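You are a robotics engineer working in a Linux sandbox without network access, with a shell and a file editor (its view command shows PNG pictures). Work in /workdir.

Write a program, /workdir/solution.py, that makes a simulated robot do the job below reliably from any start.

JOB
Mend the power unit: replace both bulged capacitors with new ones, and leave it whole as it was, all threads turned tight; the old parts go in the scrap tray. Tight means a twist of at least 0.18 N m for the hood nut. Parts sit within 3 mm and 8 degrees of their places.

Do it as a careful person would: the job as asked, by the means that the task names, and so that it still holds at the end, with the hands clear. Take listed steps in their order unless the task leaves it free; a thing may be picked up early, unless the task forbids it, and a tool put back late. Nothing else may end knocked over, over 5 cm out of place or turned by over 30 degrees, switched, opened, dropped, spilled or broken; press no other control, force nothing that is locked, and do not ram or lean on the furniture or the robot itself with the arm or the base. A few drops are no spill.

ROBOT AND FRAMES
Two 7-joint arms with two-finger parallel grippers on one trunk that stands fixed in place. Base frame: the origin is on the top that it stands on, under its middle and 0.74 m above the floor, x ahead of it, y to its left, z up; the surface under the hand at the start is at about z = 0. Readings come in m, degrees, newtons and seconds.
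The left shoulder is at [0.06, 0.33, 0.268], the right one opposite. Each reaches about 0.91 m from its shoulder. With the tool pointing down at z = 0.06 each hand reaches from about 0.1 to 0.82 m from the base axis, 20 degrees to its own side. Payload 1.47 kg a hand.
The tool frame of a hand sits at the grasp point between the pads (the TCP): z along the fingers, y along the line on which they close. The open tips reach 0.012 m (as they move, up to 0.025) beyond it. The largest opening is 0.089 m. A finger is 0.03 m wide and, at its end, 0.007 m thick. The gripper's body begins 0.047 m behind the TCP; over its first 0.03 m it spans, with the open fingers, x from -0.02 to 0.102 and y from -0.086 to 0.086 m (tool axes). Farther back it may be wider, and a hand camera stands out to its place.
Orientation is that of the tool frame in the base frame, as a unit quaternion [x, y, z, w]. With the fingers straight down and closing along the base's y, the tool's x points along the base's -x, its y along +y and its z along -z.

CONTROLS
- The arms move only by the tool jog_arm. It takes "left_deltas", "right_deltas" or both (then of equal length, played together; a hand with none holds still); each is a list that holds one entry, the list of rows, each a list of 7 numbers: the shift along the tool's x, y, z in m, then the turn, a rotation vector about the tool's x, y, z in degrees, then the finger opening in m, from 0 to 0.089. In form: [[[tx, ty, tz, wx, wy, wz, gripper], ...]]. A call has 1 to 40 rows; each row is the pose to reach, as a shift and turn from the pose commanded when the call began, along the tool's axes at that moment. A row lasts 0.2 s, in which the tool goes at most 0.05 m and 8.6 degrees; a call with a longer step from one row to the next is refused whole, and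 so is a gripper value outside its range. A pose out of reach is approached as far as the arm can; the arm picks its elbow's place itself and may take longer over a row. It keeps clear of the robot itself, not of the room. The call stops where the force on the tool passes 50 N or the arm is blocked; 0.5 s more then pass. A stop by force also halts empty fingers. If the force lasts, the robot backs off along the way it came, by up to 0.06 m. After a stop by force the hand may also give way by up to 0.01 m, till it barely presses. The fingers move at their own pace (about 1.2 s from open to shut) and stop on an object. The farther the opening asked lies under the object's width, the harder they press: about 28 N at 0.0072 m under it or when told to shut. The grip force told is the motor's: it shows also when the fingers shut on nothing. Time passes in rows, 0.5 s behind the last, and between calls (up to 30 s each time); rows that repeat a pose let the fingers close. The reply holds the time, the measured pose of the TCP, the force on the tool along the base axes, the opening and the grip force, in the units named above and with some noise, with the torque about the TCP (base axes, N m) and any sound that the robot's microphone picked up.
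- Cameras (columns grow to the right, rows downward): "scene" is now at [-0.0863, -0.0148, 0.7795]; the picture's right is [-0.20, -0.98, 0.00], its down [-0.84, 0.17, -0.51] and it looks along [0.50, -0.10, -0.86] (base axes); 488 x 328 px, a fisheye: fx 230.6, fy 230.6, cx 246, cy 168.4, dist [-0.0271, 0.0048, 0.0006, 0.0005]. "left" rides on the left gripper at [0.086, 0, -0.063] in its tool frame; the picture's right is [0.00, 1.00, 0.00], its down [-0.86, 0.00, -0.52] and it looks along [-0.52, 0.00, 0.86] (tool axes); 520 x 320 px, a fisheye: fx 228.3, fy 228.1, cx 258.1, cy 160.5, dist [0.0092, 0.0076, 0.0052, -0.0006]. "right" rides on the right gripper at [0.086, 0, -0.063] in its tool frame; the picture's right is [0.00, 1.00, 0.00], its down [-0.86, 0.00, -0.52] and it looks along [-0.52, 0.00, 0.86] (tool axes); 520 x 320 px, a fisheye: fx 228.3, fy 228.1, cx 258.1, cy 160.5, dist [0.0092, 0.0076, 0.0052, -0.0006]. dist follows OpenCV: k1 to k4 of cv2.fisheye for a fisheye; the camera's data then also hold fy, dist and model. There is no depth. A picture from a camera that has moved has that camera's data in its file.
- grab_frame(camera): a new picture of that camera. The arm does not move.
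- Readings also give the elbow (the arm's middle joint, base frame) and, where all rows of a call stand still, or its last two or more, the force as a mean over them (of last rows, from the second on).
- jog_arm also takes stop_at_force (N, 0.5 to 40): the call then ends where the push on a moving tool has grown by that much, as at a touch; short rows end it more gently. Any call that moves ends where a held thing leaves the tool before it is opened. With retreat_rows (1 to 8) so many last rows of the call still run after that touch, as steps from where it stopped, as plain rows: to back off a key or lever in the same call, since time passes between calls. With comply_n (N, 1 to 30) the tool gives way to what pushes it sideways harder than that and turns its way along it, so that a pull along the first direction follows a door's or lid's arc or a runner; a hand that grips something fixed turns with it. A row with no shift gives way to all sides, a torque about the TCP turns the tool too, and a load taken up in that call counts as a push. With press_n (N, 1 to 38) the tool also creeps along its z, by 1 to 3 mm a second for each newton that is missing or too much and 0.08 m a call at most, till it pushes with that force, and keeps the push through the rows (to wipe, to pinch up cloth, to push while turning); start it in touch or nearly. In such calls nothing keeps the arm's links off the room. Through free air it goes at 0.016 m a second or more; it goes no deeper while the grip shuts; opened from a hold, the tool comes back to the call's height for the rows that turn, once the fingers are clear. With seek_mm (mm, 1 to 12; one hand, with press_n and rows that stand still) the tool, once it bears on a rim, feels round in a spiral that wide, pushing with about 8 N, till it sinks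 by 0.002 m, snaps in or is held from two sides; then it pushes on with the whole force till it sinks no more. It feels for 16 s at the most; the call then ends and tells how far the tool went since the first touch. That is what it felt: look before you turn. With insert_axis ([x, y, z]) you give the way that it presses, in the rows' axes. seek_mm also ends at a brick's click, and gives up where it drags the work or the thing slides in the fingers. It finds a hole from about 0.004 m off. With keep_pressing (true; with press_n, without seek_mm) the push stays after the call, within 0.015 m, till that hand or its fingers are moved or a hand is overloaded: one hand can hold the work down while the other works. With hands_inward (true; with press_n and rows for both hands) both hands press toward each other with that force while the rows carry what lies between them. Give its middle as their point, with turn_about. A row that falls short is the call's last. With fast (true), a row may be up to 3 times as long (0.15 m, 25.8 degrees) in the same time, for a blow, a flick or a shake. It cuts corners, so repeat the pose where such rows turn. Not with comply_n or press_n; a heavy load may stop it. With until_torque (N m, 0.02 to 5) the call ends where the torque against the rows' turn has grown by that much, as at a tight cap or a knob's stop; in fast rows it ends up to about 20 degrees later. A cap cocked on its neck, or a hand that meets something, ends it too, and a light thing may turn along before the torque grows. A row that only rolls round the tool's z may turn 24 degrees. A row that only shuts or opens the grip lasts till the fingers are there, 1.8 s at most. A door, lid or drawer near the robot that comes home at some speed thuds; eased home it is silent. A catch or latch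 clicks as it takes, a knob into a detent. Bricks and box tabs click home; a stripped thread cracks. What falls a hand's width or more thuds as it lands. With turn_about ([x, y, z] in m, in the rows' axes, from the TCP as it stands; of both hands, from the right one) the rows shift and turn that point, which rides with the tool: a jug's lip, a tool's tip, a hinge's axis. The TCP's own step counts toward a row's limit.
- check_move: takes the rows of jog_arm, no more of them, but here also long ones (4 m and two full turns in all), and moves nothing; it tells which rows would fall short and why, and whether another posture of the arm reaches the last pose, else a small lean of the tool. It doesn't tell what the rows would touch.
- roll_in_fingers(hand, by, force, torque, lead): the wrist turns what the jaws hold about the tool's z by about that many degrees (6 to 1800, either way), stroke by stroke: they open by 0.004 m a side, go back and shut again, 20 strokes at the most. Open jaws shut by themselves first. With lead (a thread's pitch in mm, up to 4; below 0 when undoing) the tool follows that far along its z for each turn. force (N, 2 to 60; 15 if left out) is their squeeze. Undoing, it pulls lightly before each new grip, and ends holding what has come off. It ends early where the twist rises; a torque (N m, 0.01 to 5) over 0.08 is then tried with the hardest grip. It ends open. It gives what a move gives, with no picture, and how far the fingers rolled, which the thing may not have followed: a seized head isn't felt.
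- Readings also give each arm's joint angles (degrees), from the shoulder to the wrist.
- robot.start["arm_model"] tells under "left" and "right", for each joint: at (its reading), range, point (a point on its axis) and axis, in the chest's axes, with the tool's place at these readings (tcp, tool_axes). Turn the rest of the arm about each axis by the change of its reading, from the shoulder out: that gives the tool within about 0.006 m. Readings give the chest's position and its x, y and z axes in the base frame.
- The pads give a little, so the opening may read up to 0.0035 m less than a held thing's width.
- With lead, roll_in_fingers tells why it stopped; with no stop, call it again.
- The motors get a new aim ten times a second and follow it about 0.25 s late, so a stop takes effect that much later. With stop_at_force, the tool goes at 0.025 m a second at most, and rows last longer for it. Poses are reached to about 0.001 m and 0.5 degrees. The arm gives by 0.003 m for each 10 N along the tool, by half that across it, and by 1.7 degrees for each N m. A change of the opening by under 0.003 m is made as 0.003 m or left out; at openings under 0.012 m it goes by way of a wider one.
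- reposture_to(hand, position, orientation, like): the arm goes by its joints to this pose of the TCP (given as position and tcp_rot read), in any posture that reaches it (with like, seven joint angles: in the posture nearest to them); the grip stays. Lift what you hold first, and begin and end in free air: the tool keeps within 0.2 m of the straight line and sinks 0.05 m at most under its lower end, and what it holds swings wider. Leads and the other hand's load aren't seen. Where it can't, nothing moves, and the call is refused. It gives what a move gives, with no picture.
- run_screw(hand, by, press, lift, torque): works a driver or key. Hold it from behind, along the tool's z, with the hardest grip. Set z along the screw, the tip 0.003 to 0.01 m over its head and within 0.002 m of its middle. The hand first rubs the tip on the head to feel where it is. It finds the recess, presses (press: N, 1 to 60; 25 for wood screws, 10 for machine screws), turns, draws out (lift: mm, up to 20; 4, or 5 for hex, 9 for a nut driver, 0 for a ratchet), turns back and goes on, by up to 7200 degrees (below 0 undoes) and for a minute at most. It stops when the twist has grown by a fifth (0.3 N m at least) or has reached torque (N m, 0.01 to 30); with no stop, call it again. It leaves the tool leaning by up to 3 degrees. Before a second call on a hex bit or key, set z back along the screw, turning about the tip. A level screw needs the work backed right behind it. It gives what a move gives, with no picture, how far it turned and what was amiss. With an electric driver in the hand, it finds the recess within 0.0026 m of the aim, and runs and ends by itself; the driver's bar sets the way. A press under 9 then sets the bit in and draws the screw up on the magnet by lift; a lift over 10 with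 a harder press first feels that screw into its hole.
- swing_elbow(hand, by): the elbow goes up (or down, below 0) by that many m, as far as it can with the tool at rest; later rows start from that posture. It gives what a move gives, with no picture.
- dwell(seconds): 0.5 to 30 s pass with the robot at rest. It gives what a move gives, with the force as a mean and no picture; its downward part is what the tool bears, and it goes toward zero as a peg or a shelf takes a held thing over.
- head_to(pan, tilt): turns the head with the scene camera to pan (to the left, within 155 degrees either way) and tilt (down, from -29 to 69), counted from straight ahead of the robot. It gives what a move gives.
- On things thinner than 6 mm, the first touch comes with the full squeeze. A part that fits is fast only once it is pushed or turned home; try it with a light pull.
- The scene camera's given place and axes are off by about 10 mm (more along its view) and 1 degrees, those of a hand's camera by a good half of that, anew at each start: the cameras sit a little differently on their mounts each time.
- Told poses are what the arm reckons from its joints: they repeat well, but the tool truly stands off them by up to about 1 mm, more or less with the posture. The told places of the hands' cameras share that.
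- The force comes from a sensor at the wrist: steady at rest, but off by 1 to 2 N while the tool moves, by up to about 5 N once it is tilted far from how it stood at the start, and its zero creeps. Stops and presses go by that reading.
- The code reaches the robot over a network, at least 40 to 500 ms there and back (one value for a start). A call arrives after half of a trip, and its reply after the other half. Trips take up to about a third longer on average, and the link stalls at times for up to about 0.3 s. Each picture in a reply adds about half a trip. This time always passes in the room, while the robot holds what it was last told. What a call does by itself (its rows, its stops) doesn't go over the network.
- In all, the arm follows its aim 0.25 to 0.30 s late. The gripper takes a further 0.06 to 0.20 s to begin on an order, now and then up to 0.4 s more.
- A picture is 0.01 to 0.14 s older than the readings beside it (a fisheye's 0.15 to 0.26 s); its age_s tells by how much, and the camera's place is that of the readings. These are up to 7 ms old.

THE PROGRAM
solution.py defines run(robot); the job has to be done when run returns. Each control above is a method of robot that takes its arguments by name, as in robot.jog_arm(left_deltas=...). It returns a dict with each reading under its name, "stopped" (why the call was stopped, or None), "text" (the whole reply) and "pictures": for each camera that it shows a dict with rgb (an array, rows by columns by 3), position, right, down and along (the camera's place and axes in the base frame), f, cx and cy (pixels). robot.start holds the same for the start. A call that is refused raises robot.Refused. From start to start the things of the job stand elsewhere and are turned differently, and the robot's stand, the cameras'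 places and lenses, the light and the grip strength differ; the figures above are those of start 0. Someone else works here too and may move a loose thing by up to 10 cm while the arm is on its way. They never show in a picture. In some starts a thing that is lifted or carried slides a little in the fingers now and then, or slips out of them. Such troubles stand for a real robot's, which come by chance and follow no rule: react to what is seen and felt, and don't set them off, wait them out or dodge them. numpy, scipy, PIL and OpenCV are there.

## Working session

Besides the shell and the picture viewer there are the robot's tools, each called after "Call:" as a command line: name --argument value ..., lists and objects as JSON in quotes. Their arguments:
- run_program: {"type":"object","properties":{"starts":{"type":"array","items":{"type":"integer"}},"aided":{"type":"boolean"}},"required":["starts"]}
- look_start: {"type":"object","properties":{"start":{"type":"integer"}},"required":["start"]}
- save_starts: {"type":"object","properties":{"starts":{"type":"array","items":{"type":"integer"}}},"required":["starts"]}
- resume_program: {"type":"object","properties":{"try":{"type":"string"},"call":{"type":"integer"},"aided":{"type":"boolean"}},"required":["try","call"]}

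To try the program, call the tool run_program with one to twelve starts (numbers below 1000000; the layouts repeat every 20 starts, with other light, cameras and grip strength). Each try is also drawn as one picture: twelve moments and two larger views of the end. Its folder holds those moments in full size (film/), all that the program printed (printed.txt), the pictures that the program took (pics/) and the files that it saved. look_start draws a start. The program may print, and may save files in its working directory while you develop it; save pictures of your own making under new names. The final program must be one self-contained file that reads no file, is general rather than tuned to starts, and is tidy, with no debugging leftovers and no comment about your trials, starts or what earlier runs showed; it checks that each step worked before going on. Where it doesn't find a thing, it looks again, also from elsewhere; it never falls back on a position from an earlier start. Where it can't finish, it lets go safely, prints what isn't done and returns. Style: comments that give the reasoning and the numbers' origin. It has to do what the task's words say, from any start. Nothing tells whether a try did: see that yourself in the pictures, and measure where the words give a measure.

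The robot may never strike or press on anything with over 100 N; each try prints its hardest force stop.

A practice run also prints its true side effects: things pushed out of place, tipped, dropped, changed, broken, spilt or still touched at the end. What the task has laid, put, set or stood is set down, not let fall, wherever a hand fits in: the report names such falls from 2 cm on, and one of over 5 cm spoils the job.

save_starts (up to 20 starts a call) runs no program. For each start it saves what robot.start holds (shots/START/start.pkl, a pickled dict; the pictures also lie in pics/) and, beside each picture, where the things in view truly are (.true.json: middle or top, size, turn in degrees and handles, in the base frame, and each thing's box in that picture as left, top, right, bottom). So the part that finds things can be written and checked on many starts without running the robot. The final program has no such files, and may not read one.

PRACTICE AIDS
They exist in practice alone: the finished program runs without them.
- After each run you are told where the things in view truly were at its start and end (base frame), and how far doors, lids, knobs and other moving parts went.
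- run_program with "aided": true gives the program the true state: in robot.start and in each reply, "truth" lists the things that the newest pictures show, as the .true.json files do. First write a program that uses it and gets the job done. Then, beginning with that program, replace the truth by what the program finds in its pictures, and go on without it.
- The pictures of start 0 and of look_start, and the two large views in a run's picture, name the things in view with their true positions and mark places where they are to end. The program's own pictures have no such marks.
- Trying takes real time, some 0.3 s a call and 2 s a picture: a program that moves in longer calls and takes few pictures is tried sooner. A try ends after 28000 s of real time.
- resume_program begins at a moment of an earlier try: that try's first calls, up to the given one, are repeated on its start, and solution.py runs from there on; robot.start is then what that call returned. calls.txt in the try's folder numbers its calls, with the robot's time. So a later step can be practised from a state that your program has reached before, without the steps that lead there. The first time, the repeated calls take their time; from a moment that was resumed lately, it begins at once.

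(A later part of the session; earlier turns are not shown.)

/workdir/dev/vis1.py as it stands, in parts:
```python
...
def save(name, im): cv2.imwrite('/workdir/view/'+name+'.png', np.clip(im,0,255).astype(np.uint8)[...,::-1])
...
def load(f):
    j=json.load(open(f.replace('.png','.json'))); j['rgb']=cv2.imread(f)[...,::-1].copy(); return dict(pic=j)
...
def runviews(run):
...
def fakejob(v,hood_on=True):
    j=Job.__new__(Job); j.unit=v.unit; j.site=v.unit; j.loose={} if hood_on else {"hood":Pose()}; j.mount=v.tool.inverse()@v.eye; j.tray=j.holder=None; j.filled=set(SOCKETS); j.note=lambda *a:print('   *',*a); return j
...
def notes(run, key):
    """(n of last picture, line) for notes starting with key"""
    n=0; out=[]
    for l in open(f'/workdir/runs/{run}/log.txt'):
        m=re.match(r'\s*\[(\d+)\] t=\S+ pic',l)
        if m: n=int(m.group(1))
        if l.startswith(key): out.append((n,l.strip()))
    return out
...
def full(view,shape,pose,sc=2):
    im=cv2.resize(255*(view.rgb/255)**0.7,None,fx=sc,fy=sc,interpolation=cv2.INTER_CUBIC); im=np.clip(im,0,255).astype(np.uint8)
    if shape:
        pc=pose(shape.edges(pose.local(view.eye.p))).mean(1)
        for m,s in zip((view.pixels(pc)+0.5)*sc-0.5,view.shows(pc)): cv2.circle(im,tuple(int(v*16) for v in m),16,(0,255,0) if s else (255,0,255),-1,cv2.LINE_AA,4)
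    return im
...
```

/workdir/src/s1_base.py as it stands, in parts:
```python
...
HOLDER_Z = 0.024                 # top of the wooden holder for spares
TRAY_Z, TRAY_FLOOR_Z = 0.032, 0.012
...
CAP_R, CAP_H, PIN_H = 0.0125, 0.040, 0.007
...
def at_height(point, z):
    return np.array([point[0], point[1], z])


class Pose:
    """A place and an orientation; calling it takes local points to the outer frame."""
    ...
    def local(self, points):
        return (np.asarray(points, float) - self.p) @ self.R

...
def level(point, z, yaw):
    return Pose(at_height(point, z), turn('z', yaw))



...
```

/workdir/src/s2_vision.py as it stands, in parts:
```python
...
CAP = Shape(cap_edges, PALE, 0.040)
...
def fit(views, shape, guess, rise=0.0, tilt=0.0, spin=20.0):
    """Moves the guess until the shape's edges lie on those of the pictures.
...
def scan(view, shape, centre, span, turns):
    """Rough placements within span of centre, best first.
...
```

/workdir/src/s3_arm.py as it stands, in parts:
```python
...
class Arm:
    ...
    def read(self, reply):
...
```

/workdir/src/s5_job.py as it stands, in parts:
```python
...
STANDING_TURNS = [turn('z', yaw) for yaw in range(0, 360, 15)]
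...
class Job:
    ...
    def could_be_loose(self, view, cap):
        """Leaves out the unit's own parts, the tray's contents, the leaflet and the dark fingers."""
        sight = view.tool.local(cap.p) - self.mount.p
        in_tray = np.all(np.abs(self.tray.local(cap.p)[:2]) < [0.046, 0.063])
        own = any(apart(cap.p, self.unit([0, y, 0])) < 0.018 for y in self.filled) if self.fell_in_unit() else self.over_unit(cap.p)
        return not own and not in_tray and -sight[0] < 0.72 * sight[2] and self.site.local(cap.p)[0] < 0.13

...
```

```bash
cd /workdir; sed -n 431,860p src/s5_job.py
```

```text
        way is 1 to undo and -1 to do up; the stroke follows the thread's lead."""
        arm = self.arm
        start = Stance(point, arm.middle_yaw(point) - way * STROKE / 2)
        end = Stance(point + [0, 0, way * STROKE / 360 * PITCH], start.yaw + way * STROKE)
        arm.holding = None
        return [(arm.aim, 0.034)] + arm.line(arm.aim, start, 0.034) + [(start, 0)], end

    def unscrew(self, nut):
        """Turns the nut off stroke by stroke, till a light pull finds it free; ends holding it."""
        arm = self.arm
        point = self.straddle(nut)
        for stroke in range(14):
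            risen = stroke * STROKE / 360 * PITCH
            rows, end = self.wind_up(point + [0, 0, min(risen, THREAD - 0.0005)], 1)
            if arm.play(rows + arm.line(rows[-1][0], end, 0)) or abs(arm.width - nut.width) > 0.004:
                raise Trouble('the nut is not in the fingers')
            if risen > THREAD - PITCH:
                arm.holding, self.load, self.haven = nut.width, nut.name, None
                self.held = Pose([0, 0, nut.above], np.diag([-1.0, 1.0, -1.0]))
                if not arm.feel(raised(end, 0.006), 5, stride=0.0015):
                    return
        raise Trouble('the nut does not come free')

    def tighten(self, nut):
        arm = self.arm
        point = self.straddle(nut) + [0, 0, 0.001]
        for stroke in range(14):
            rows, end = self.wind_up(point, -1)
            arm.play(rows)
            if abs(arm.width - nut.width) > 0.004:
                raise Trouble('the nut is not in the fingers')
            stopped = arm.play(arm.line(arm.aim, end, 0), until_torque=0.1)
            self.note('stroke', stroke, arm.aim.yaw - end.yaw, arm.force, arm.torque)
            if stopped:
                break
        self.finish_nut(point, end)
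        arm.fingers(nut.opening)
        arm.go(raised(arm.aim, 0.04))

    def finish_nut(self, point, end):
        arm = self.arm
        for _ in range(4):
            if arm.aim.yaw - 40 < end.yaw:
                rows, end = self.wind_up(point, -1)
                arm.play(rows)
            if abs(arm.torque[2]) > TIGHT - 0.04:
                break
            arm.play(arm.line(arm.aim, arm.aim._replace(yaw=arm.aim.yaw - 40), 0, twist=2), until_torque=TIGHT - abs(arm.torque[2]))
            self.note('tight', arm.aim.yaw - end.yaw, arm.force, arm.torque)

    # ------------------------------------------------------------------------ loose capacitors

    def cap_in(self, views, point, reach):
        """The capacitor that best explains the views near the point, with its top the right way."""
        floors = [floor for floor in self.floors(point, 0.02) if floor <= BOARD_Z]
        states = [(floor + CAP_R, LYING_TURNS) for floor in floors if floor] + [(HOLDER_Z + CAP_H / 2, STANDING_TURNS)]
        match = best_of(fit(views, CAP, search(view, CAP, at_height(point, z), reach, turns)[0].pose, rise=0.006, tilt=8)
                        for z, turns in states for view in views)
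        cap = match.pose
        if stands(cap):
            return match
        # One end may lie up on something.
        across = np.cross(cap.R[:, 2], [0, 0, 1])
        tipped = [Rotation.from_rotvec(across * angle, degrees=True).as_matrix() @ cap.R for angle in (-14, 14)]
        match = best_of([match] + [fit(views, CAP, search(view, CAP, at_height(cap.p, MAT_Z + CAP_R + 0.005), 0.008, [R])[0].pose,
                                       rise=0.006, tilt=8) for R in tipped for view in views])
        cap = match.pose
        self.note('free', match.quality, cap.p * 1000, cap.R[:, 2])
        if abs(cap.R[2, 2]) < np.sin(np.radians(10)):
            # A smaller slope cannot be told from above, and nothing here is thin enough to cause it.
            floor = min(floors + [HOLDER_Z], key=lambda floor: abs(floor + CAP_R - cap.p[2]))
            cap = fit(views, CAP, Pose(at_height(cap.p, floor + CAP_R), lying(heading(cap.R[:, 2]), -heading(cap.R[2])))).pose
        ends = [pins_show(views, cap, end) for end in (-1, 1)]
        self.note('pins', ends)
        if ends[1] > ends[0]:
            cap = fit(views, CAP, cap @ Pose(R=turn('x', 180))).pose
        return match._replace(pose=cap)

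    def cap_guesses(self, view, place):
        """What might be loose capacitors in a view, the likeliest first."""
        rough = [lying(towards, roll) for towards in range(0, 180, 15) for roll in (0, 60, -60, 180)]
        states = [(MAT_Z + CAP_R, rough), (HOLDER_Z + CAP_H / 2, STANDING_TURNS[::3])]
        states += [(BOARD_Z + CAP_R, rough)] * int(self.fell_in_unit())
        guesses = [fit([view], CAP, match.pose, rise=0.003, tilt=5) for z, turns in states
                   for match in [match for match in scan(view, CAP, at_height(place, z), 0.15, turns)
                                 if self.could_be_loose(view, match.pose)][:6]]
        found = []
        for match in sorted(guesses, key=lambda match: -match.evidence):
            if match.quality > 0.45 and all(apart(match.pose.p, other.pose.p) > 0.022 for other in found):
                found.append(match)
        return found

    def fell_in_unit(self):
        return 'capacitor' in self.loose and self.over_unit(self.loose['capacitor'].p, 0.05)

    def could_be_loose(self, view, cap):
        """Leaves out the unit's own parts, the tray's contents, the leaflet and the dark fingers."""
        sight = view.tool.local(cap.p) - self.mount.p
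        in_tray = np.all(np.abs(self.tray.local(cap.p)[:2]) < [0.046, 0.063])
        own = any(apart(cap.p, self.unit([0, y, 0])) < 0.018 for y in self.filled) if self.fell_in_unit() else self.over_unit(cap.p)
        return not own and not in_tray and -sight[0] < 0.72 * sight[2] and self.site.local(cap.p)[0] < 0.13

    def is_bulged(self, cap):
        """Looks at the top of a loose capacitor, from beyond that end."""
        point = at_height(cap.p + 0.045 * cap.R[:, 2], TRAVEL_Z)
        self.travel(Stance(self.within_reach(point), self.arm.easy_yaw(point, heading(cap.R[:, 2]) + 180)))
        return stained([self.look()], cap) > 0.2

    def find_loose(self, bulged):
        """A loose capacitor, old or new, and the blocks round it; one that stands goes first."""
        self.locate_tray()
        view, tried = self.locate_holder(), []
        near = at_height(self.loose.get('capacitor', self.holder).p, HOLDER_Z)
        for count, place in enumerate(self.places_round(near)):
            if count or apart(place, self.holder.p) > 0.02:
                view = self.look_at(place, z=0.16)
            guesses = self.cap_guesses(view, place)
            self.note('guesses', [(round(g.quality, 2), round(g.evidence), np.round(g.pose.p * 1000)) for g in guesses])
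            for guess in sorted(guesses, key=lambda guess: apart(guess.pose.p, near) if bulged else not self.in_holder(guess.pose, 0.008))[:3]:
                if any(apart(point, guess.pose.p) < 0.01 for point in tried):
                    continue
                tried.append(guess.pose.p)
                # Two close views at right angles give the whole pose.
                views = [self.look_at(guess.pose.p, self.side_yaw(guess.pose.p) + more, 0.125) for more in (90, 0)]
                match = self.cap_in(views, guess.pose.p, 0.02)
                self.note('cap', match.quality, match.pose.p * 1000, match.pose.R[:, 2], match.pose.yaw)
                if match.quality > (0.45 if bulged else 0.6) and (not bulged or self.is_bulged(match.pose)):
                    cap = match.pose
                    if stands(cap):                                     # its stripe does not show from above
                        cap = turned_to(cap, self.side_yaw(cap.p) + 180)
                    self.loose['capacitor'] = cap
                    others = [other.pose for other in self.cap_guesses(views[1], cap.p)
                              if apart(other.pose.p, cap.p) > 0.02 and other.quality > 0.7]
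                    return cap, self.blocks() + [cap_block(other) for other in others]
        raise Trouble('no such capacitor is to be found')

    def in_holder(self, cap, within=0.004):
        return stands(cap) and any(apart(cap.p, self.holder([0, y, 0])) < within for y in HOLES)

    def take_standing(self, cap):
        """Grips a standing capacitor from above, with the camera on its stripe if the wrist can."""
        arm, views = self.arm, []
        for _ in range(4):
            self.travel(Stance(cap.p + [0, 0, CAP_ABOVE + 0.04], arm.easy_yaw(cap.p, cap.yaw + 180)), 0.037)
            views.append(self.look())
            guess = search(views[-1], CAP, cap.p, 0.005, [cap.R @ R for R in STANDING_TURNS])[0].pose
            guess = turned_to(guess, stripe_heading(views, guess))
            if self.in_holder(guess, 0.006):                            # then it rests on its flat underside
                match = fit(views, CAP, level(guess.p, self.holder.p[2] + CAP_H / 2, guess.yaw))
            else:
                match = fit(views, CAP, guess, rise=0.003, tilt=4)
            self.note('standing', match.quality, match.pose.p * 1000, match.pose.yaw, guess.yaw)
            if fit(views[-1:], CAP, match.pose).quality < 0.4:
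                raise Trouble('the capacitor is no longer where it was seen')
            turned, cap = wrap(match.pose.yaw - cap.yaw), match.pose
            if abs(turned) < 15:
                break
        stance = Stance(cap([0, 0, CAP_ABOVE]), arm.easy_yaw(cap.p, cap.yaw + 180))
        arm.go(raised(stance, 0.03), exact=True)
        self.grip('capacitor', cap, stance, 2 * CAP_R)
        return cap

    def take_lying(self, cap, blocks, leaning):
        """Grips a lying capacitor across its body if the fingers have room; returns whether they had.

        leaning: the hand leans 20 degrees towards its top, so that at 70 it would stand upright."""
        arm = self.arm
        towards, pitch = heading(cap.R[:, 2]), np.degrees(np.arcsin(cap.R[2, 2]))
        yaw = arm.easy_yaw(cap.p, towards + 180, 360 if leaning else 180)
        grasps = side_grasps(cap, yaw, pitch - 20, (0.006, 0.011, 0.003)) if leaning else side_grasps(cap, yaw, 0.0, (0, 0.008, -0.008))
        room, stance, opening = roomiest(grasps, blocks)
        self.note('room', leaning, room, wrap(yaw - towards, 180), opening)
        above = Stance(at_height(cap.p, TRAVEL_Z), yaw)
        if abs(wrap(yaw - towards, 180)) > 1 or room < 0.002 or not arm.reaches(above, raised(stance, 0.05), stance):
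            return False
        self.travel(above, opening)
        arm.go(raised(stance, 0.05))
        match = fit([self.look()], CAP, cap, tilt=1)
        self.note('pregrasp', match.quality, (match.pose.p - cap.p) * 1000)
        if match.quality < 0.35 or apart(match.pose.p, cap.p) > 0.003:
            raise Trouble('the capacitor is no longer where it was seen')
        arm.go(raised(stance, 0.03), exact=True)
        self.grip('capacitor', cap, stance, 2 * CAP_R)
        arm.go(raised(stance, 0.05), above)
        return True

    def drag_clear(self, cap, blocks):
        """Slides a hemmed-in capacitor to where the fingers fit, their tips riding on its back."""
        arm = self.arm
        yaw = arm.easy_yaw(cap.p, heading(cap.R[:, 2]), 180)
        outline = cap_block(cap)
        body = at_height(outline.top.p, cap.p[2]) + chop(rectangle(outline.half_x, outline.half_y, 0), 0.004)[:, 0] @ outline.top.R.T
        moves = []
        for length in (0.015, 0.03, 0.045, 0.06):
            for angle in range(0, 360, 30):
                shift = outline.top.R @ turn('z', angle) @ [length, 0, 0]
                way = min(clearance(body + shift * share, blocks) for share in (0.2, 0.4, 0.6, 0.8, 1))
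                room = roomiest(side_grasps(Pose(cap.p + shift, cap.R), yaw, 0, [0]), blocks)[0]
                spare = clearance(body + shift, blocks)
                moves.append((min(way - clearance(body, blocks), 0) * 3 + room + min(spare, 0.018) / 5 - length / 100, shift))
        shift = max(moves, key=lambda move: move[0])[1]
        self.note('drag', shift * 1000)
        stance = Stance(cap.p + [0, 0, 0.011 + REACH_OF_TIPS], yaw)
        self.travel(raised(stance, 0.012), 0.012, exact=True)
        if arm.feel(raised(stance, -0.004), 3, stride=0.002):
            arm.play(arm.line(arm.aim, arm.aim._replace(p=arm.aim.p + shift), 0.012, 0.003), press_n=5)
            arm.aim = arm.aim._replace(p=arm.pose.p)
        arm.go(raised(arm.aim, 0.04))
        self.loose['capacitor'] = Pose(cap.p + shift, cap.R)

    # ------------------------------------------------------------------------ old capacitors

    def socket(self, y):
        """A seated capacitor's pose in the unit's frame; every stripe faces the same end."""
        return level([0, y], BOARD_Z + CAP_H / 2, -90)

    def tell_bulged(self):
        self.sight_unit()
        views = [self.look_at(self.unit([0, y, BOARD_Z + CAP_H]), self.unit.yaw + 180, 0.15) for y in (0.044, -0.044)]
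        stains = {y: stained(views, self.unit @ self.socket(y)) for y in SOCKETS}
        self.note('stains', stains)
        ranked = sorted(SOCKETS, key=stains.get, reverse=True)
        if stains[ranked[1]] < 2 * stains[ranked[2]] + 0.05:
            raise Trouble('it is not clear which capacitors are bulged')
        self.bulged = sorted(ranked[:2])
        self.scrapped = self.tray_share(self.locate_tray())

    def tray_floor(self, x=0.0, y=0.0):
        return self.tray @ Pose([x, y, TRAY_FLOOR_Z - TRAY_Z])

    def tray_share(self, view):
        share = covered(view, self.tray_floor(), 0.04, 0.056)
        self.note('tray share', share)
        return share

    def tray_gained(self):
        """Whether one more capacitor lies in the tray; each hides a tenth of its floor or more."""
        share = self.tray_share(self.locate_tray())
        if share < self.scrapped + 0.04:
            return False
        self.scrapped = share
        self.loose.pop('capacitor', None)
        return True

    def pull(self, y):
        """Draws the old capacitor straight out of its socket, which takes about 9 N."""
        arm = self.arm
        self.travel(Stance(self.unit([0, y, 0.108]), self.unit.yaw + 90), 0.035)
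        view = self.look()
        self.check_unit(view)
        cap = self.unit @ self.socket(y)
        self.note('old', fit([view], CAP, cap).quality, stained([view], cap))
        if stained([view], cap) < 0.2:
            if 'capacitor' in self.loose:                               # it came out before it slipped
                self.filled.discard(y)
            raise Moved('the bulged capacitor is not where it was')
        stance = Stance(cap.p + [0, 0, CAP_ABOVE], cap.yaw + 180)
        arm.go(raised(stance, 0.03), exact=True)
        self.grip('capacitor', cap, stance, 2 * CAP_R)
        if arm.feel(raised(stance, 0.02), 25, stride=0.003):
            raise Trouble('the capacitor does not come out')
        self.filled.discard(y)

    def retrieve(self):
        """Picks up an old capacitor that has fallen."""
        for _ in range(4):
            cap, blocks = self.find_loose(bulged=True)
            if stands(cap):
                return self.take_standing(cap)
            if self.take_lying(cap, blocks, leaning=False):
                return cap
            self.drag_clear(cap, blocks)
        raise Trouble('the fallen capacitor cannot be gripped')

    def scrap(self):
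        """Sets the held capacitor down on the barer half of the tray's floor."""
        arm = self.arm
        self.travel(Stance(at_height(self.tray.p, 0.155), self.side_yaw(self.tray.p)), over=0.155)
        view = self.locate_tray()
        spot = min((self.tray_floor(y=y) for y in (0.029, -0.029)), key=lambda spot: covered(view, spot, 0.035, 0.02))
        upright = stands(arm.pose @ self.held)
        yaw = arm.easy_yaw(spot.p, spot.yaw + 90 * upright, 180)
        point = spot.p + [0, 0, PIN_H + CAP_H / 2 if upright else CAP_R]
        if upright:
            # It cannot stand on its pins and tips over to its left, so it is given room there.
            point -= 0.02 * (tool_pose(Stance(point, yaw)) @ self.held).R[:, 1]
        stance = stance_for(self.held, point, yaw, 0.0)
        self.travel(raised(stance, 0.02))
        self.note('scrap', self.lower(stance))
        self.loose['capacitor'] = self.release(0.036)

    def remove_cap(self, index):
        y = self.bulged[index]
        if y in self.filled:
            self.pull(y)
        elif self.tray_gained():
            return
        else:
            self.retrieve()
        self.scrap()
        if not self.tray_gained():
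            raise Trouble('the old capacitor is not in the tray')

    # ------------------------------------------------------------------------ new capacitors

    def stand_in_holder(self, blocks):
        """Stands the held capacitor in a free hole of the holder; returns its pose there."""
        arm = self.arm
        self.locate_holder()
        view = self.look()
        match = fit([view], HELD_CAP, view.tool @ self.held, rise=0.003, tilt=5)
        self.note('lifted', match.quality, view.tool.local(match.pose.p) * 1000, (view.tool.R.T @ match.pose.R)[:, 2], 'was', self.held.p * 1000, self.held.R[:, 2])
        upright = stance_for(self.held, np.zeros(3), 0).lean < 30
        holes = sorted((self.holder([0, y, CAP_H / 2]) for y in HOLES), key=lambda hole: -apart(hole, self.unit.p))
        # Leaning far, the hand has to point away from the robot's body and ahead of the trunk.
        yaws = [self.unit.yaw - 90 - yaw_in_hand(self.held)] if upright else [150, 135, 120, 105]
        for hole in holes:
            for yaw in yaws:
                stance = stance_for(self.held, hole, arm.easy_yaw(hole, yaw))
                route = [Stance(at_height(stance.p, TRAVEL_Z), stance.yaw), raised(stance, 0.07), raised(stance, 0.014)]
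                if clearance(tool_pose(stance)(gripper_points(0.036)), blocks) > 0.001 and arm.reaches(*route, stance):
                    arm.go(*route, exact=True)
                    self.note('stood', yaw, self.lower(stance), arm.force)
                    cap = self.release(0.036, 0.07)
                    self.loose['capacitor'] = cap = level(hole, hole[2], cap.yaw)
                    arm.go(route[0])
                    return cap
        raise Trouble('no hole of the holder is within reach')

    def lay_aside(self, spot):
        """Lays the held capacitor down where it can be taken with a leaning hand."""
        arm = self.arm
        towards = heading((tool_pose(Stance(np.zeros(3), 0.0)) @ self.held).R[:, 2])
        stance = stance_for(self.held, spot.p + [0, 0, CAP_R], arm.easy_yaw(spot.p, self.site.yaw - 90 - towards), 0.0)
        self.travel(raised(stance, 0.014))
        self.note('aside', self.lower(stance, MAT_Z + 0.004))
        self.loose['capacitor'] = self.release(0.036)

    def standing_spare(self):
        """Finds a spare and, if it lies, stands it in the holder."""
        for _ in range(6):
            cap, blocks = self.find_loose(bulged=False)
            if stands(cap):
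                return cap, blocks
            if self.take_lying(cap, blocks, leaning=True):
                return self.stand_in_holder(blocks), blocks
            if self.take_lying(cap, blocks, leaning=False):
                self.lay_aside(self.free_spot(self.site @ level([-0.135, -0.08], MAT_Z, 0), 0.035, 0.04))
            else:
                self.drag_clear(cap, blocks)
        raise Trouble('no spare capacitor could be stood up')

    def take_spare(self):
        """Ends with a new capacitor held from above, its stripe towards the camera."""
        cap, blocks = self.standing_spare()
        for _ in range(3):
            cap = self.take_standing(cap)
            if self.in_holder(cap) and abs(wrap(yaw_in_hand(self.held) - 180)) < 10:
                self.haven = cap.p, self.arm.aim.yaw
                return
            cap = self.stand_in_holder(blocks)
        raise Trouble('the spare capacitor cannot be gripped square')

    def push_home(self, stance):
        """The pins slide from 10 N on; giving way sideways keeps the push straight."""
        arm = self.arm
        arm.feel(raised(stance, 0.003), 3, stride=0.0015)
        self.note('touch', (arm.pose.p - stance.p) * 1000, arm.force)
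        arm.press(18, 1.8, comply_n=1)
        self.note('pushed', (arm.pose.p - stance.p) * 1000, arm.force)
        return arm.pose.p[2] - stance.p[2] < 0.002

    def install_cap(self, index):
        y = self.bulged[index]
        seat = self.socket(y)
        self.sight_unit()
        self.take_spare()
        self.recheck(HELD_CAP, self.look())
        self.travel(raised(stance_for(self.held, self.unit(seat.p), self.unit.yaw + 90), 0.06), over=0.155)
        self.mate(HELD_CAP, seat, PIN_H, self.push_home)
        self.release(0.035, 0.04)
        self.filled.add(y)
        self.loose.pop('capacitor', None)
        view = self.look()
        match = fit([view], CAP, self.unit @ seat)
        free = fit([view], CAP, self.unit @ seat, rise=0.004, tilt=3)
        self.note('new', match.quality, (self.unit.local(match.pose.p) - seat.p) * 1000, match.pose.yaw - self.unit.yaw,
                  free.quality, (self.unit.local(free.pose.p) - seat.p) * 1000, free.pose.R[:2, 2] * 57.3)

    # ------------------------------------------------------------------------ all of it

    def park_right_arm(self):
        """Out to its own side, turning with the shoulder so that the wrist stays as it is."""
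        arm = Arm(self.robot, 'right')
        up = Stance(np.array([0.3, arm.aim.p[1], 0.36]), arm.aim.yaw)
        arm.go(arm.aim._replace(p=at_height(arm.aim.p, 0.36)), up, Stance(np.array([0.2, -0.6, 0.36]), arm.aim.yaw - 90))

    def withdraw(self):
        """High over the front of the unit."""
        self.travel(Stance(self.site([-0.02, -0.05, 0.22]), self.site.yaw + 90))

    def attempt(self, step, *arguments, tries=5):
        """Runs a step, which must be able to start from whatever an earlier try left behind."""
        moved = False
        for left in reversed(range(tries)):
            try:
                if self.site and abs(self.arm.joints[2]) > 30:          # straight moves let the elbow wander
                    self.withdraw()
                    self.arm.straighten()
                if moved:
                    self.sight_unit()
                return step(*arguments)
            except Trouble as trouble:
                print(f'{step.__name__.replace("_", " ")}: {trouble}')
                moved = isinstance(trouble, Moved)
                self.let_go()
                if not left:
                    raise

    def steps(self):
        """(what, how, with what), in the leaflet's order."""
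        return [('clear the right arm away', self.park_right_arm), ('find the unit', self.find_unit),
                *[(f'take the {part.name} off', self.take_off, part) for part in (*NUTS, HOOD_PART, BAR_PART)],
                ('tell the bulged capacitors', self.tell_bulged),
                *[(f'scrap bulged capacitor {k + 1}', self.remove_cap, k) for k in range(2)],
                *[(f'fit new capacitor {k + 1}', self.install_cap, k) for k in range(2)],
                *[(f'put the {part.name} back', self.put_back, part) for part in (BAR_PART, HOOD_PART, *NUTS)],
                *[(f'tighten the {nut.name}', self.tighten, nut) for nut in NUTS],
                ('withdraw the hand', self.withdraw)]
```

```bash
cd /workdir; cat src/hooks.py src/d_all.py src/d_x.py; cat dev/ed.py dev/lg.sh dev/vis1.py dev/t2.py; ls runs; ls runs/018* | head -40
```

```text
# ---------------------------------------------------------------------------- DEV HOOKS
import sys, pickle, base64, zlib, traceback, time
np.set_printoptions(suppress=True, linewidth=250, precision=2)
def _f(x):
    if isinstance(x, (float, np.floating)): return f'{x:.4g}' if abs(x) < 0.1 else f'{x:.2f}'
    if isinstance(x, dict): return '{' + ', '.join(f'{k}: {_f(v)}' for k, v in x.items()) + '}'
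    if isinstance(x, (list, tuple)): return '(' + ', '.join(_f(v) for v in x) + ')'
    return str(x)
class Spy:
    def __init__(s, robot, n0=0):
        s._r, s.start, s.Refused, s.n, s.t, s.truth, s.seen = robot, robot.start, robot.Refused, n0, 0, None, {}
    def __getattr__(s, name):
        def call(**kw):
            r = getattr(s._r, name)(**kw); s.n += 1
            s.t = r.get('time_s', s.t)
            assert s.t < CAP_T, 'time cap'
            if r.get('truth'): s.truth = r['truth']
            side = 'right' if 'right_deltas' in kw else 'left'
            opt = {k: v for k, v in kw.items() if not k.endswith('deltas')}
            extra = [l for l in r['text'].split('\n') if not l.startswith(('left_', 'right_', 'time_s', 'chest', 'head pan', 'stopped', 'taken', 'truth'))]
            if name == 'check_move': print(f'  [{s.n}] check', r['text'][:150].replace('\n', ' '))
            elif name == 'grab_frame': print(f'  [{s.n}] t={s.t} pic')
            else:
                R = Rotation.from_quat(r[side + '_tcp_rot']).as_matrix()
                rows = len(kw[side + '_deltas'][0]) if side + '_deltas' in kw else ''
                print(f"  [{s.n}] t={s.t} {side[0]}{rows} {opt or ''} p={np.round(np.array(r[side+'_position'])*1000,1)} yaw={heading(R[:,1])-90:.1f} lean={np.degrees(np.arctan2(R[2,0],-R[2,2])):.1f} F={r[side+'_contact_force']} Tz={r[side+'_wrist_torque'][2]} w={r[side+'_gripper_width']} q={np.round(r[side+'_joint angles']).astype(int)} {'STOP ' + str(r['stopped'])[:90] if r['stopped'] else ''}", *[e[:160] for e in extra])
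            sys.stdout.flush()
            return r
        return call
Job.note = lambda self, *w: print('*', *[_f(x) for x in w])
_look, _views = Job.look, []
def _spied_look(self):
    v = _look(self)
    _views.append(dict(n=self.robot.n, tool=(v.tool.p, v.tool.R), mount=(self.mount.p, self.mount.R), truth=self.robot.truth,
                       unit=self.unit and (self.unit.p, self.unit.R), w=self.arm.width))
    pickle.dump(_views, open('views.pkl', 'wb'))
    return v
Job.look = _spied_look
def _pack(x):
    if isinstance(x, Pose): return ('@P', x.p.tolist(), x.R.tolist())
    if isinstance(x, Stance): return ('@S', x.p.tolist(), float(x.yaw), float(x.lean))
    if isinstance(x, np.ndarray): return ('@A', x.tolist())
    if isinstance(x, np.generic): return x.item()
    if isinstance(x, dict): return {k: _pack(v) for k, v in x.items()}
    if isinstance(x, list): return [_pack(v) for v in x]
    return x
def _unpack(x):
    if isinstance(x, tuple) and x and x[0] == '@P': return Pose(x[1], np.array(x[2]))
    if isinstance(x, tuple) and x and x[0] == '@S': return Stance(np.array(x[1]), x[2], x[3])
    if isinstance(x, tuple) and x and x[0] == '@A': return np.array(x[1])
    if isinstance(x, dict): return {k: _unpack(v) for k, v in x.items()}
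    if isinstance(x, list): return [_unpack(v) for v in x]
    return x
def checkpoint(job, k):
    st = dict(step=k, n=job.robot.n, job=_pack({a: b for a, b in job.__dict__.items() if a not in ('robot', 'arm')}),
              arm=_pack({a: getattr(job.arm, a) for a in ('aim', 'opening', 'holding')}))
    open('states.txt', 'a').write(repr(st) + '\n')
def restore(robot, st):
    job = Job.__new__(Job); job.robot = robot; job.arm = Arm(robot, 'left')
    job.__dict__.update(_unpack(st['job'])); job.arm.__dict__.update(_unpack(st['arm']))
    return job
STATE, TRIES, CAP_T = None, 3, 1400
def dev_run(robot, body):
    out = sys.stdout; sys.stdout = open('log.txt', 'w'); msg = 'END ok'
    print('*', __import__('os').getcwd())
    spy = Spy(robot, STATE['n'] if STATE else 0)
    try:
        body(restore(spy, STATE) if STATE else Job(spy))
    except Exception as e:
        traceback.print_exc(file=sys.stdout); msg = f'END {type(e).__name__} {e}'[:200]
    print(msg, spy.t); sys.stdout.close(); sys.stdout = out
    print(msg, spy.t, [l.strip()[:70] for l in open('log.txt') if l[0] not in ' *=ETD<\n'][:6])
START = int(__import__('os').getcwd().split('start')[-1]) if 'start' in __import__('os').getcwd() else -1
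def do_steps(job, which=range(99)):
    for k, (name, step, *args) in enumerate(job.steps()):
        if k not in which or STATE and k < STATE['step']: continue
        print('==', k, name, job.robot.t); checkpoint(job, k)
        job.attempt(step, *args, tries=TRIES)
    checkpoint(job, 99)
def run(robot): dev_run(robot, do_steps)
def over_tighten(self, point, end):
    _fin(self, point, end)
    arm = self.arm
    if self.robot.__dict__.setdefault('nth', 0) == 0:
        self.robot.nth = 1; return
    for k in range(14):
        if arm.aim.yaw - 10 < end.yaw:
            rows, end = self.wind_up(point, -1); arm.play(rows)
        arm.play(arm.line(arm.aim, arm.aim._replace(yaw=arm.aim.yaw - 3), 0, twist=1.5) + [(arm.aim._replace(yaw=arm.aim.yaw - 3), 0)])
        self.note('more', k, arm.torque)
def roll_tighten(self, nut):
    arm = self.arm
    point = self.straddle(nut) + [0, 0, 0.001]
    for stroke in range(6):
        rows, end = self.wind_up(point, -1)
        arm.play(rows + arm.line(rows[-1][0], end, 0)); self.note('stroke', arm.torque)
    arm.go(Stance(point + [0, 0, 0.001], arm.middle_yaw(point)), opening=0.034)
    for _ in range(3):
        r = self.robot.roll_in_fingers(hand='left', by=900, torque=0.3, lead=1); arm.read(r); print('* ROLL', r['text'][:1500].replace('\n', ' | '))
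        if r['stopped']: break
    arm.aim = arm.measured(arm.aim.yaw)._replace(lean=0.0); arm.opening = 0.04
    arm.go(raised(arm.aim, 0.04))
_fin = Job.finish_nut
def body(job):
    if START in (61, 62, 63):
        if START == 62: Job.finish_nut = over_tighten
        if START == 63: Job.tighten = roll_tighten
        do_steps(job, [0, 1, 2, 3, 13, 14, 15, 16, 17])
    else: do_steps(job)
def run(robot): dev_run(robot, body)
def sub(f, old, new, count=1):
    p='/workdir/src/'+f; s=open(p).read()
    assert s.count(old)>=1, ('missing', old[:60])
    assert count!=1 or s.count(old)==1, ('ambiguous', old[:60])
    open(p,'w').write(s.replace(old,new))
def cut(f, a, b, new):
    p='/workdir/src/'+f; s=open(p).read()
    assert s.count(a)==1, ('start', s.count(a), a[:60])
    i=s.index(a); j=s.index(b,i+1) if b else len(s)
    open(p,'w').write(s[:i]+new+s[j:])
#!/bin/bash
# compact log view: lg.sh run [from [to]]
sed -e 's/left joints allow a turn about the tool.s z of: \[[^]]*\]//; s/right joints allow.*//' -e 's/  */ /g' -e 's/, / /g' -e "s/{'stop_at_force': \([0-9.]*\)}/sf\1/" -e 's/STOP stopped in row \([0-9]*\) (left hand): the force on the tool changed by as much as was asked.\{0,8\}/TOUCH r\1/' -e 's/ lean=-\?0\.[0-2]//' /workdir/runs/$1/log.txt | grep -v '^ *\[[0-9]*\] t=[0-9.]* pic' | grep -v '^ *File\|~~\|^  *[a-z]\|^$\|^During' | awk -v a="${2:-0}" -v b="${3:-99999}" '{ if (match($0,/^ *\[[0-9]+\]/)) { n=substr($0,RSTART,RLENGTH); gsub(/[^0-9]/,"",n); n+=0 } if (n>=a+0 && n<=b+0) print }' | { if [ -z "$Q" ]; then sed 's/ q=\[[^]]*\]//'; else cat; fi; } | cut -c1-${W:-260}
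import pickle, glob, json, time, sys
exec(open('/workdir/src/s1_base.py').read()); exec(open('/workdir/src/s2_vision.py').read())
def save(name, im): cv2.imwrite('/workdir/view/'+name+'.png', np.clip(im,0,255).astype(np.uint8)[...,::-1])
def shots(d): return [pickle.load(open(f,'rb')) for f in sorted(glob.glob(f'/workdir/runs/{d}/shot_*.pkl'))]
_a=np.arctan2(0.5175,0.8557)
M0=Pose([0.086,0,-0.063],np.array([[0,-np.cos(_a),-np.sin(_a)],[1,0,0],[0,-np.sin(_a),np.cos(_a)]]))
def campose(p):
    u,_,vt=np.linalg.svd(np.column_stack([p['right'],p['down'],p['along']])); return Pose(p['position'],u@vt)
def mkview(s,mount=M0):
    t=campose(s['pic'])@M0.inverse()
    if 'p' in s: t.p=np.array(s['p'])
    return View(s['pic'],t,mount,0.089)
def load(f):
    j=json.load(open(f.replace('.png','.json'))); j['rgb']=cv2.imread(f)[...,::-1].copy(); return dict(pic=j)
def draw(view,shape,pose,sc=4,half=50,im=None,size=None):
    c=view.pixels(pose.p); 
    if size: sc=size/(2*half)
    Mx=np.array([[-sc,0,sc*(half+c[0])],[0,-sc,sc*(half+c[1])]])
    n=int(2*half*sc)
    im=cv2.warpAffine(255*(view.rgb/255)**0.7,Mx,(n,n),flags=cv2.INTER_CUBIC)
    im=np.clip(im,0,255).astype(np.uint8)
    for a,b in view.pixels(pose(shape.edges(pose.local(view.eye.p))))@Mx[:,:2].T+Mx[:,2]:
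        m=(a+b)/2; cv2.circle(im,tuple(int(v*16) for v in m),16,(0,255,0),-1,cv2.LINE_AA,4)
    return im
def grid(ims,cols):
    h=max(i.shape[0] for i in ims); w=max(i.shape[1] for i in ims)
    ims=[np.pad(i,((0,h-i.shape[0]),(0,w-i.shape[1]),(0,0))) for i in ims]; ims+=[ims[0]*0]*(-len(ims)%cols)
    return np.vstack([np.hstack(ims[i:i+cols]) for i in range(0,len(ims),cols)])
def tr(s,name): return [t for t in s['truth'] if t['name']==name and 'centre' in t]
for _f in ('s3_arm','s4_hand','s5_job'): exec(open(f'/workdir/src/{_f}.py').read())
np.set_printoptions(suppress=True, linewidth=200, precision=2)
def runviews(run):
    vs=pickle.load(open(f'/workdir/runs/{run}/views.pkl','rb'))
    fs=sorted(glob.glob(f'/workdir/runs/{run}/pics/*_left.png'),key=lambda f:int(f.split('/')[-1].split('_')[0]))
    fs=[f for f in fs if not f.endswith('/000_left.png')]
    pics=[load(f)['pic'] for f in fs]
    out={}; k=0
    for v in vs:
        t=Pose(*v['tool']); e=t(M0.p)
        while k<len(pics) and np.linalg.norm(np.array(pics[k]['position'])-e)>0.004: k+=1
        if k>=len(pics): break
        w=View(pics[k],t,Pose(*v['mount']),v['w']); w.truth=v['truth']; w.unit=v['unit'] and Pose(*v['unit']); w.file=fs[k]; w.w=v['w']; out[v['n']]=w; k+=1
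    return out
def fakejob(v,hood_on=True):
    j=Job.__new__(Job); j.unit=v.unit; j.site=v.unit; j.loose={} if hood_on else {"hood":Pose()}; j.mount=v.tool.inverse()@v.eye; j.tray=j.holder=None; j.filled=set(SOCKETS); j.note=lambda *a:print('   *',*a); return j
import re
def notes(run, key):
    """(n of last picture, line) for notes starting with key"""
    n=0; out=[]
    for l in open(f'/workdir/runs/{run}/log.txt'):
        m=re.match(r'\s*\[(\d+)\] t=\S+ pic',l)
        if m: n=int(m.group(1))
        if l.startswith(key): out.append((n,l.strip()))
    return out
def step_views(run,k):
    on=False; out=[]
    for l in open(f'/workdir/runs/{run}/log.txt'):
        if l.startswith('== '): on=int(l.split()[1])==k
        m=re.match(r'\s*\[(\d+)\] t=\S+ pic',l)
        if m and on: out.append(int(m.group(1)))
    return out
def full(view,shape,pose,sc=2):
    im=cv2.resize(255*(view.rgb/255)**0.7,None,fx=sc,fy=sc,interpolation=cv2.INTER_CUBIC); im=np.clip(im,0,255).astype(np.uint8)
    if shape:
        pc=pose(shape.edges(pose.local(view.eye.p))).mean(1)
        for m,s in zip((view.pixels(pc)+0.5)*sc-0.5,view.shows(pc)): cv2.circle(im,tuple(int(v*16) for v in m),16,(0,255,0) if s else (255,0,255),-1,cv2.LINE_AA,4)
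    return im
FLIP=np.diag([-1.0,1.0,-1.0])
import re,glob,sys
N=[(0,0),(0,0),(1.3,0),(-1.3,0),(0,1.3),(0,-1.3)]
nums=lambda s:[float(x) for x in re.findall(r'-?\d+\.?\d*(?:e-?\d+)?',s)]
for d in sorted(glob.glob('/workdir/runs/%s_*'%sys.argv[1])):
    step=None; k=0; line=''
    for l in open(d+'/log.txt'):
        if l.startswith('== '):
            if line and step in (9,10): print(d[-3:],step,line)
            step=int(l.split()[1]); k=0; line=''
        if step in (9,10):
            v=nums(l)
            if l.startswith('* drag'): line+=' drag'
            if l.startswith('* aside'): line+=' aside'
            if l.startswith('* stood'): line+=f' stood{v[0]:.0f}/{v[1]*1000:.1f}'; k=0
            if l.startswith('* standing'): line+=' s'
            if l.startswith('* held'): h=f'q{v[0]:.2f}({v[1]:.1f},{v[2]:.1f},{v[4]%360-180:.0f})'
            if l.startswith('* touch'): line+=f' {h} T{v[2]:.1f}'
            if l.startswith('* pushed'): line+=f'>{v[2]:.1f}'
            if l.startswith('* new'): line+=f' new{v[0]:.2f} z{v[8]:.1f}'
            if l[0] not in ' *=': line+=' !'+l[:40].strip()
002_start1
003_start0
004_start0
005_start0
006_start0
007_start0
008_start0
009_start0
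009_start11
009_start15
009_start18
010_start20
010_start21
010_start22
010_start23
010_start24
010_start26
010_start27
010_start28
010_start31
010_start36
010_start38
010_start39
011_start42
011_start43
011_start55
012_start42
012_start43
012_start55
013_start41
013_start44
013_start58
014_start58
015_start58
016_start41
016_start45
016_start49
016_start52
017_start41
018_start60
018_start61
018_start62
018_start63
018_start64
018_start65
018_start66
018_start67
018_start72
018_start75
018_start76
018_start78
runs/018_start60:
calls.txt
film
film.png
log.txt
pics
printed.txt
solution.py
states.txt
views.pkl

runs/018_start61:
calls.txt
film
film.png
log.txt
pics
printed.txt
solution.py
states.txt
views.pkl

runs/018_start62:
calls.txt
film
film.png
log.txt
pics
printed.txt
solution.py
states.txt
views.pkl

runs/018_start63:
calls.txt
film
film.png
log.txt
pics
printed.txt
```

```bash
cd /workdir; grep -n "^== \|^\* guesses\|^\* cap \|^\* locate holder\|^\* standing\|^\* stood\|^[a-z]" runs/018_start65/log.txt | sed -n 1,60p | cut -c1-420; cat shots/5/pics/*scene.true.json | python3 -c "
import json,sys
d=json.load(sys.stdin)
for t in (d if isinstance(d,list) else d.get('things',d)): print(t)
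" | cut -c1-200 | head -20
```

```text
2:== 0 clear the right arm away 0
4:== 1 find the unit 4.5
19:== 2 take the left nut off 23.2
46:== 3 take the right nut off 112.6
72:== 4 take the hood off 193.8
92:== 5 take the clamp bar off 219.6
111:== 6 tell the bulged capacitors 242.2
131:== 7 scrap bulged capacitor 1 259.5
153:== 8 scrap bulged capacitor 2 284.3
176:== 9 fit new capacitor 1 310.8
185:* locate holder 0.74 [268.41 -75.25  28.1 ] -0.18
186:* guesses ((0.90, 145, [217. -94.  18.]), (0.57, 19, [384.  18.  22.]))
193:* cap 0.86 [218.76 -93.95  20.5 ] [ 0.71 -0.71 -0.  ] 44.93
217:* locate holder 0.75 [268.13 -75.31  27.44] -0.20
220:* guesses ((0.93, 133, [214.  73.  20.]), (0.56, 19, [267. 152.  21.]))
227:* cap 0.87 [214.86  72.42  20.5 ] [-0.02 -1.    0.  ] -1.37
240:* locate holder 0.76 [268.5  -75.2   27.92] -0.28
245:install cap: the hand was stopped on its way
262:* locate holder 0.75 [268.04 -75.16  27.28] -0.26
265:* guesses ((0.65, 65, [ 272. -150.   21.]), (0.60, 30, [ 284. -129.   21.]))
272:* cap 0.63 [ 272.42 -148.6    25.92] [ 0.02 -0.95 -0.31] -148.35
285:* locate holder 0.75 [268.52 -75.01  27.45] -0.23
288:* guesses ((0.76, 53, [ 265. -151.   23.]), (0.65, 47, [ 269. -109.   44.]), (0.50, 19, [ 402. -203.   20.]), (0.52, 17, [ 332. -207.   20.]))
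293:* cap 0.86 [ 268.43 -107.41   43.67] [ 0.01 -0.07  1.  ] -15.53
296:* standing 0.77 [ 269.03 -108.89   44.  ] -91.73 -93.01
318:== 10 fit new capacitor 2 451.9
327:* locate holder 0.91 [268.54 -74.64  26.51] -0.24
328:* guesses ((0.58, 21, [361.  18.  21.]), (0.50, 15, [316. -86.  20.]))
335:* cap 0.42 [384.01  37.59  36.5 ] [-1.  0. -0.] -90.24
342:* cap 0.48 [309.49 -85.91  20.98] [0.98 0.04 0.21] 60.45
345:* guesses ((0.69, 69, [ 264. -152.   20.]), (0.52, 27, [ 362. -205.   20.]), (0.48, 16, [ 399. -204.   20.]))
353:* cap 0.76 [ 260.17 -154.25   20.5 ] [-0.15 -0.99 -0.  ] 171.55
367:* locate holder 0.91 [268.53 -74.41  26.32] -0.24
374:* stood 150 -0.001342 [ 0.8  0.3 -0.1]
380:* standing 0.79 [ 268.01 -108.51   44.  ] -132.78 -129.00
465:== 11 put the clamp bar back 586.6
536:put back: the clamp bar does not go in
604:put back: the clamp bar does not go in
674:put back: the clamp bar does not go in
{'name': 'vented hood', 'centre': [0.349, 0.15, 0.062], 'size': [0.228, 0.126, 0.071], 'yaw': -90.0, 'tilt': 0, 'foot_top_z': [0.026, 0.097], 'box': [157, 147, 221, 191]}
{'name': 'capacitor', 'centre': [0.216, -0.093, 0.02], 'size': [0.025, 0.025, 0.047], 'yaw': 45.0, 'tilt': 90, 'foot_top_z': [0.006, 0.035], 'box': [253, 190, 265, 203]}
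{'name': 'capacitor', 'centre': [0.269, -0.11, 0.041], 'size': [0.025, 0.025, 0.047], 'yaw': -90.0, 'tilt': 0, 'foot_top_z': [0.017, 0.064], 'box': [257, 175, 265, 186]}
{'name': 'hood nut', 'centre': [0.349, 0.248, 0.083], 'size': [0.026, 0.026, 0.013], 'yaw': -90.0, 'tilt': 0, 'foot_top_z': [0.077, 0.09], 'box': [157, 165, 165, 172]}
{'name': 'hood nut', 'centre': [0.349, 0.052, 0.083], 'size': [0.026, 0.026, 0.013], 'yaw': -90.0, 'tilt': 0, 'foot_top_z': [0.077, 0.09]}
{'name': 'scrap', 'top': [0.361, -0.146, 0.012], 'size': [0.124, 0.09], 'yaw': -178.0}
{'name': 'power unit leaflet', 'centre': [0.585, 0.15, 0.141], 'size': [0.42, 0.193, 0.265], 'yaw': -90.0, 'tilt': 0, 'foot_top_z': [0.008, 0.273], 'box': [133, 67, 240, 153]}
{'name': 'power unit', 'centre': [0.349, 0.15, 0.05], 'size': [0.244, 0.138, 0.084], 'yaw': -90.0, 'tilt': 0, 'foot_top_z': [0.008, 0.092], 'box': [159, 154, 224, 195]}
{'name': 'power job board', 'centre': [0.424, 0.15, 0.012], 'size': [0.72, 0.53, 0.024], 'yaw': -90.0, 'tilt': 0, 'foot_top_z': [0.0, 0.024], 'box': [110, 105, 292, 231]}
{'name': 'scrap tray', 'centre': [0.361, -0.146, 0.02], 'size': [0.13, 0.096, 0.024], 'yaw': -178.0, 'tilt': 0, 'foot_top_z': [0.008, 0.032], 'box': [251, 145, 282, 178]}
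```

```bash
cd /workdir; cat > dev/t3.py <<'E'
exec(open('/workdir/dev/vis1.py').read())
vs=runviews('018_start65')
n=[n for n,l in notes('018_start65','* locate holder')][0]
v=vs[n]
j=fakejob(v,False); j.mount=Pose(*pickle.load(open('/workdir/runs/018_start65/views.pkl','rb'))[-1]['mount'])
j.tray=level([0.361,-0.146],TRAY_Z,2); j.holder=level([0.2684,-0.075],HOLDER_Z,0)
place=j.holder.p
ms=scan(v,CAP,at_height(place,HOLDER_Z+CAP_H/2),0.15,STANDING_TURNS[::3])
for m in ms[:10]: print(round(m.quality,2),round(m.evidence),m.pose.p*1000,j.could_be_loose(v,m.pose))
cap=level([0.269,-0.109],0.044,-90)
print(fit([v],CAP,cap).quality, v.tool.local(cap.p)-j.mount.p)
save('a',full(v,CAP,cap))
E
python3 dev/t3.py
```

```text
0.39 33 [341.15  71.84  44.  ] False
0.34 21 [320.36  71.84  44.  ] False
0.34 19 [ 294.33 -108.42   44.  ] True
0.34 19 [ 308.62 -113.18   44.  ] True
0.32 18 [300.48  23.94  44.  ] False
0.3 12 [383.97  70.25  44.  ] False
0.31 12 [ 377.57 -130.82   44.  ] False
0.3 12 [331.21  54.67  44.  ] False
0.28 7 [ 229.56 -101.79   44.  ] True
0.26 2 [380.9   53.87  44.  ] False
0.7224460203591089 [ 0.01 -0.01  0.15]
```

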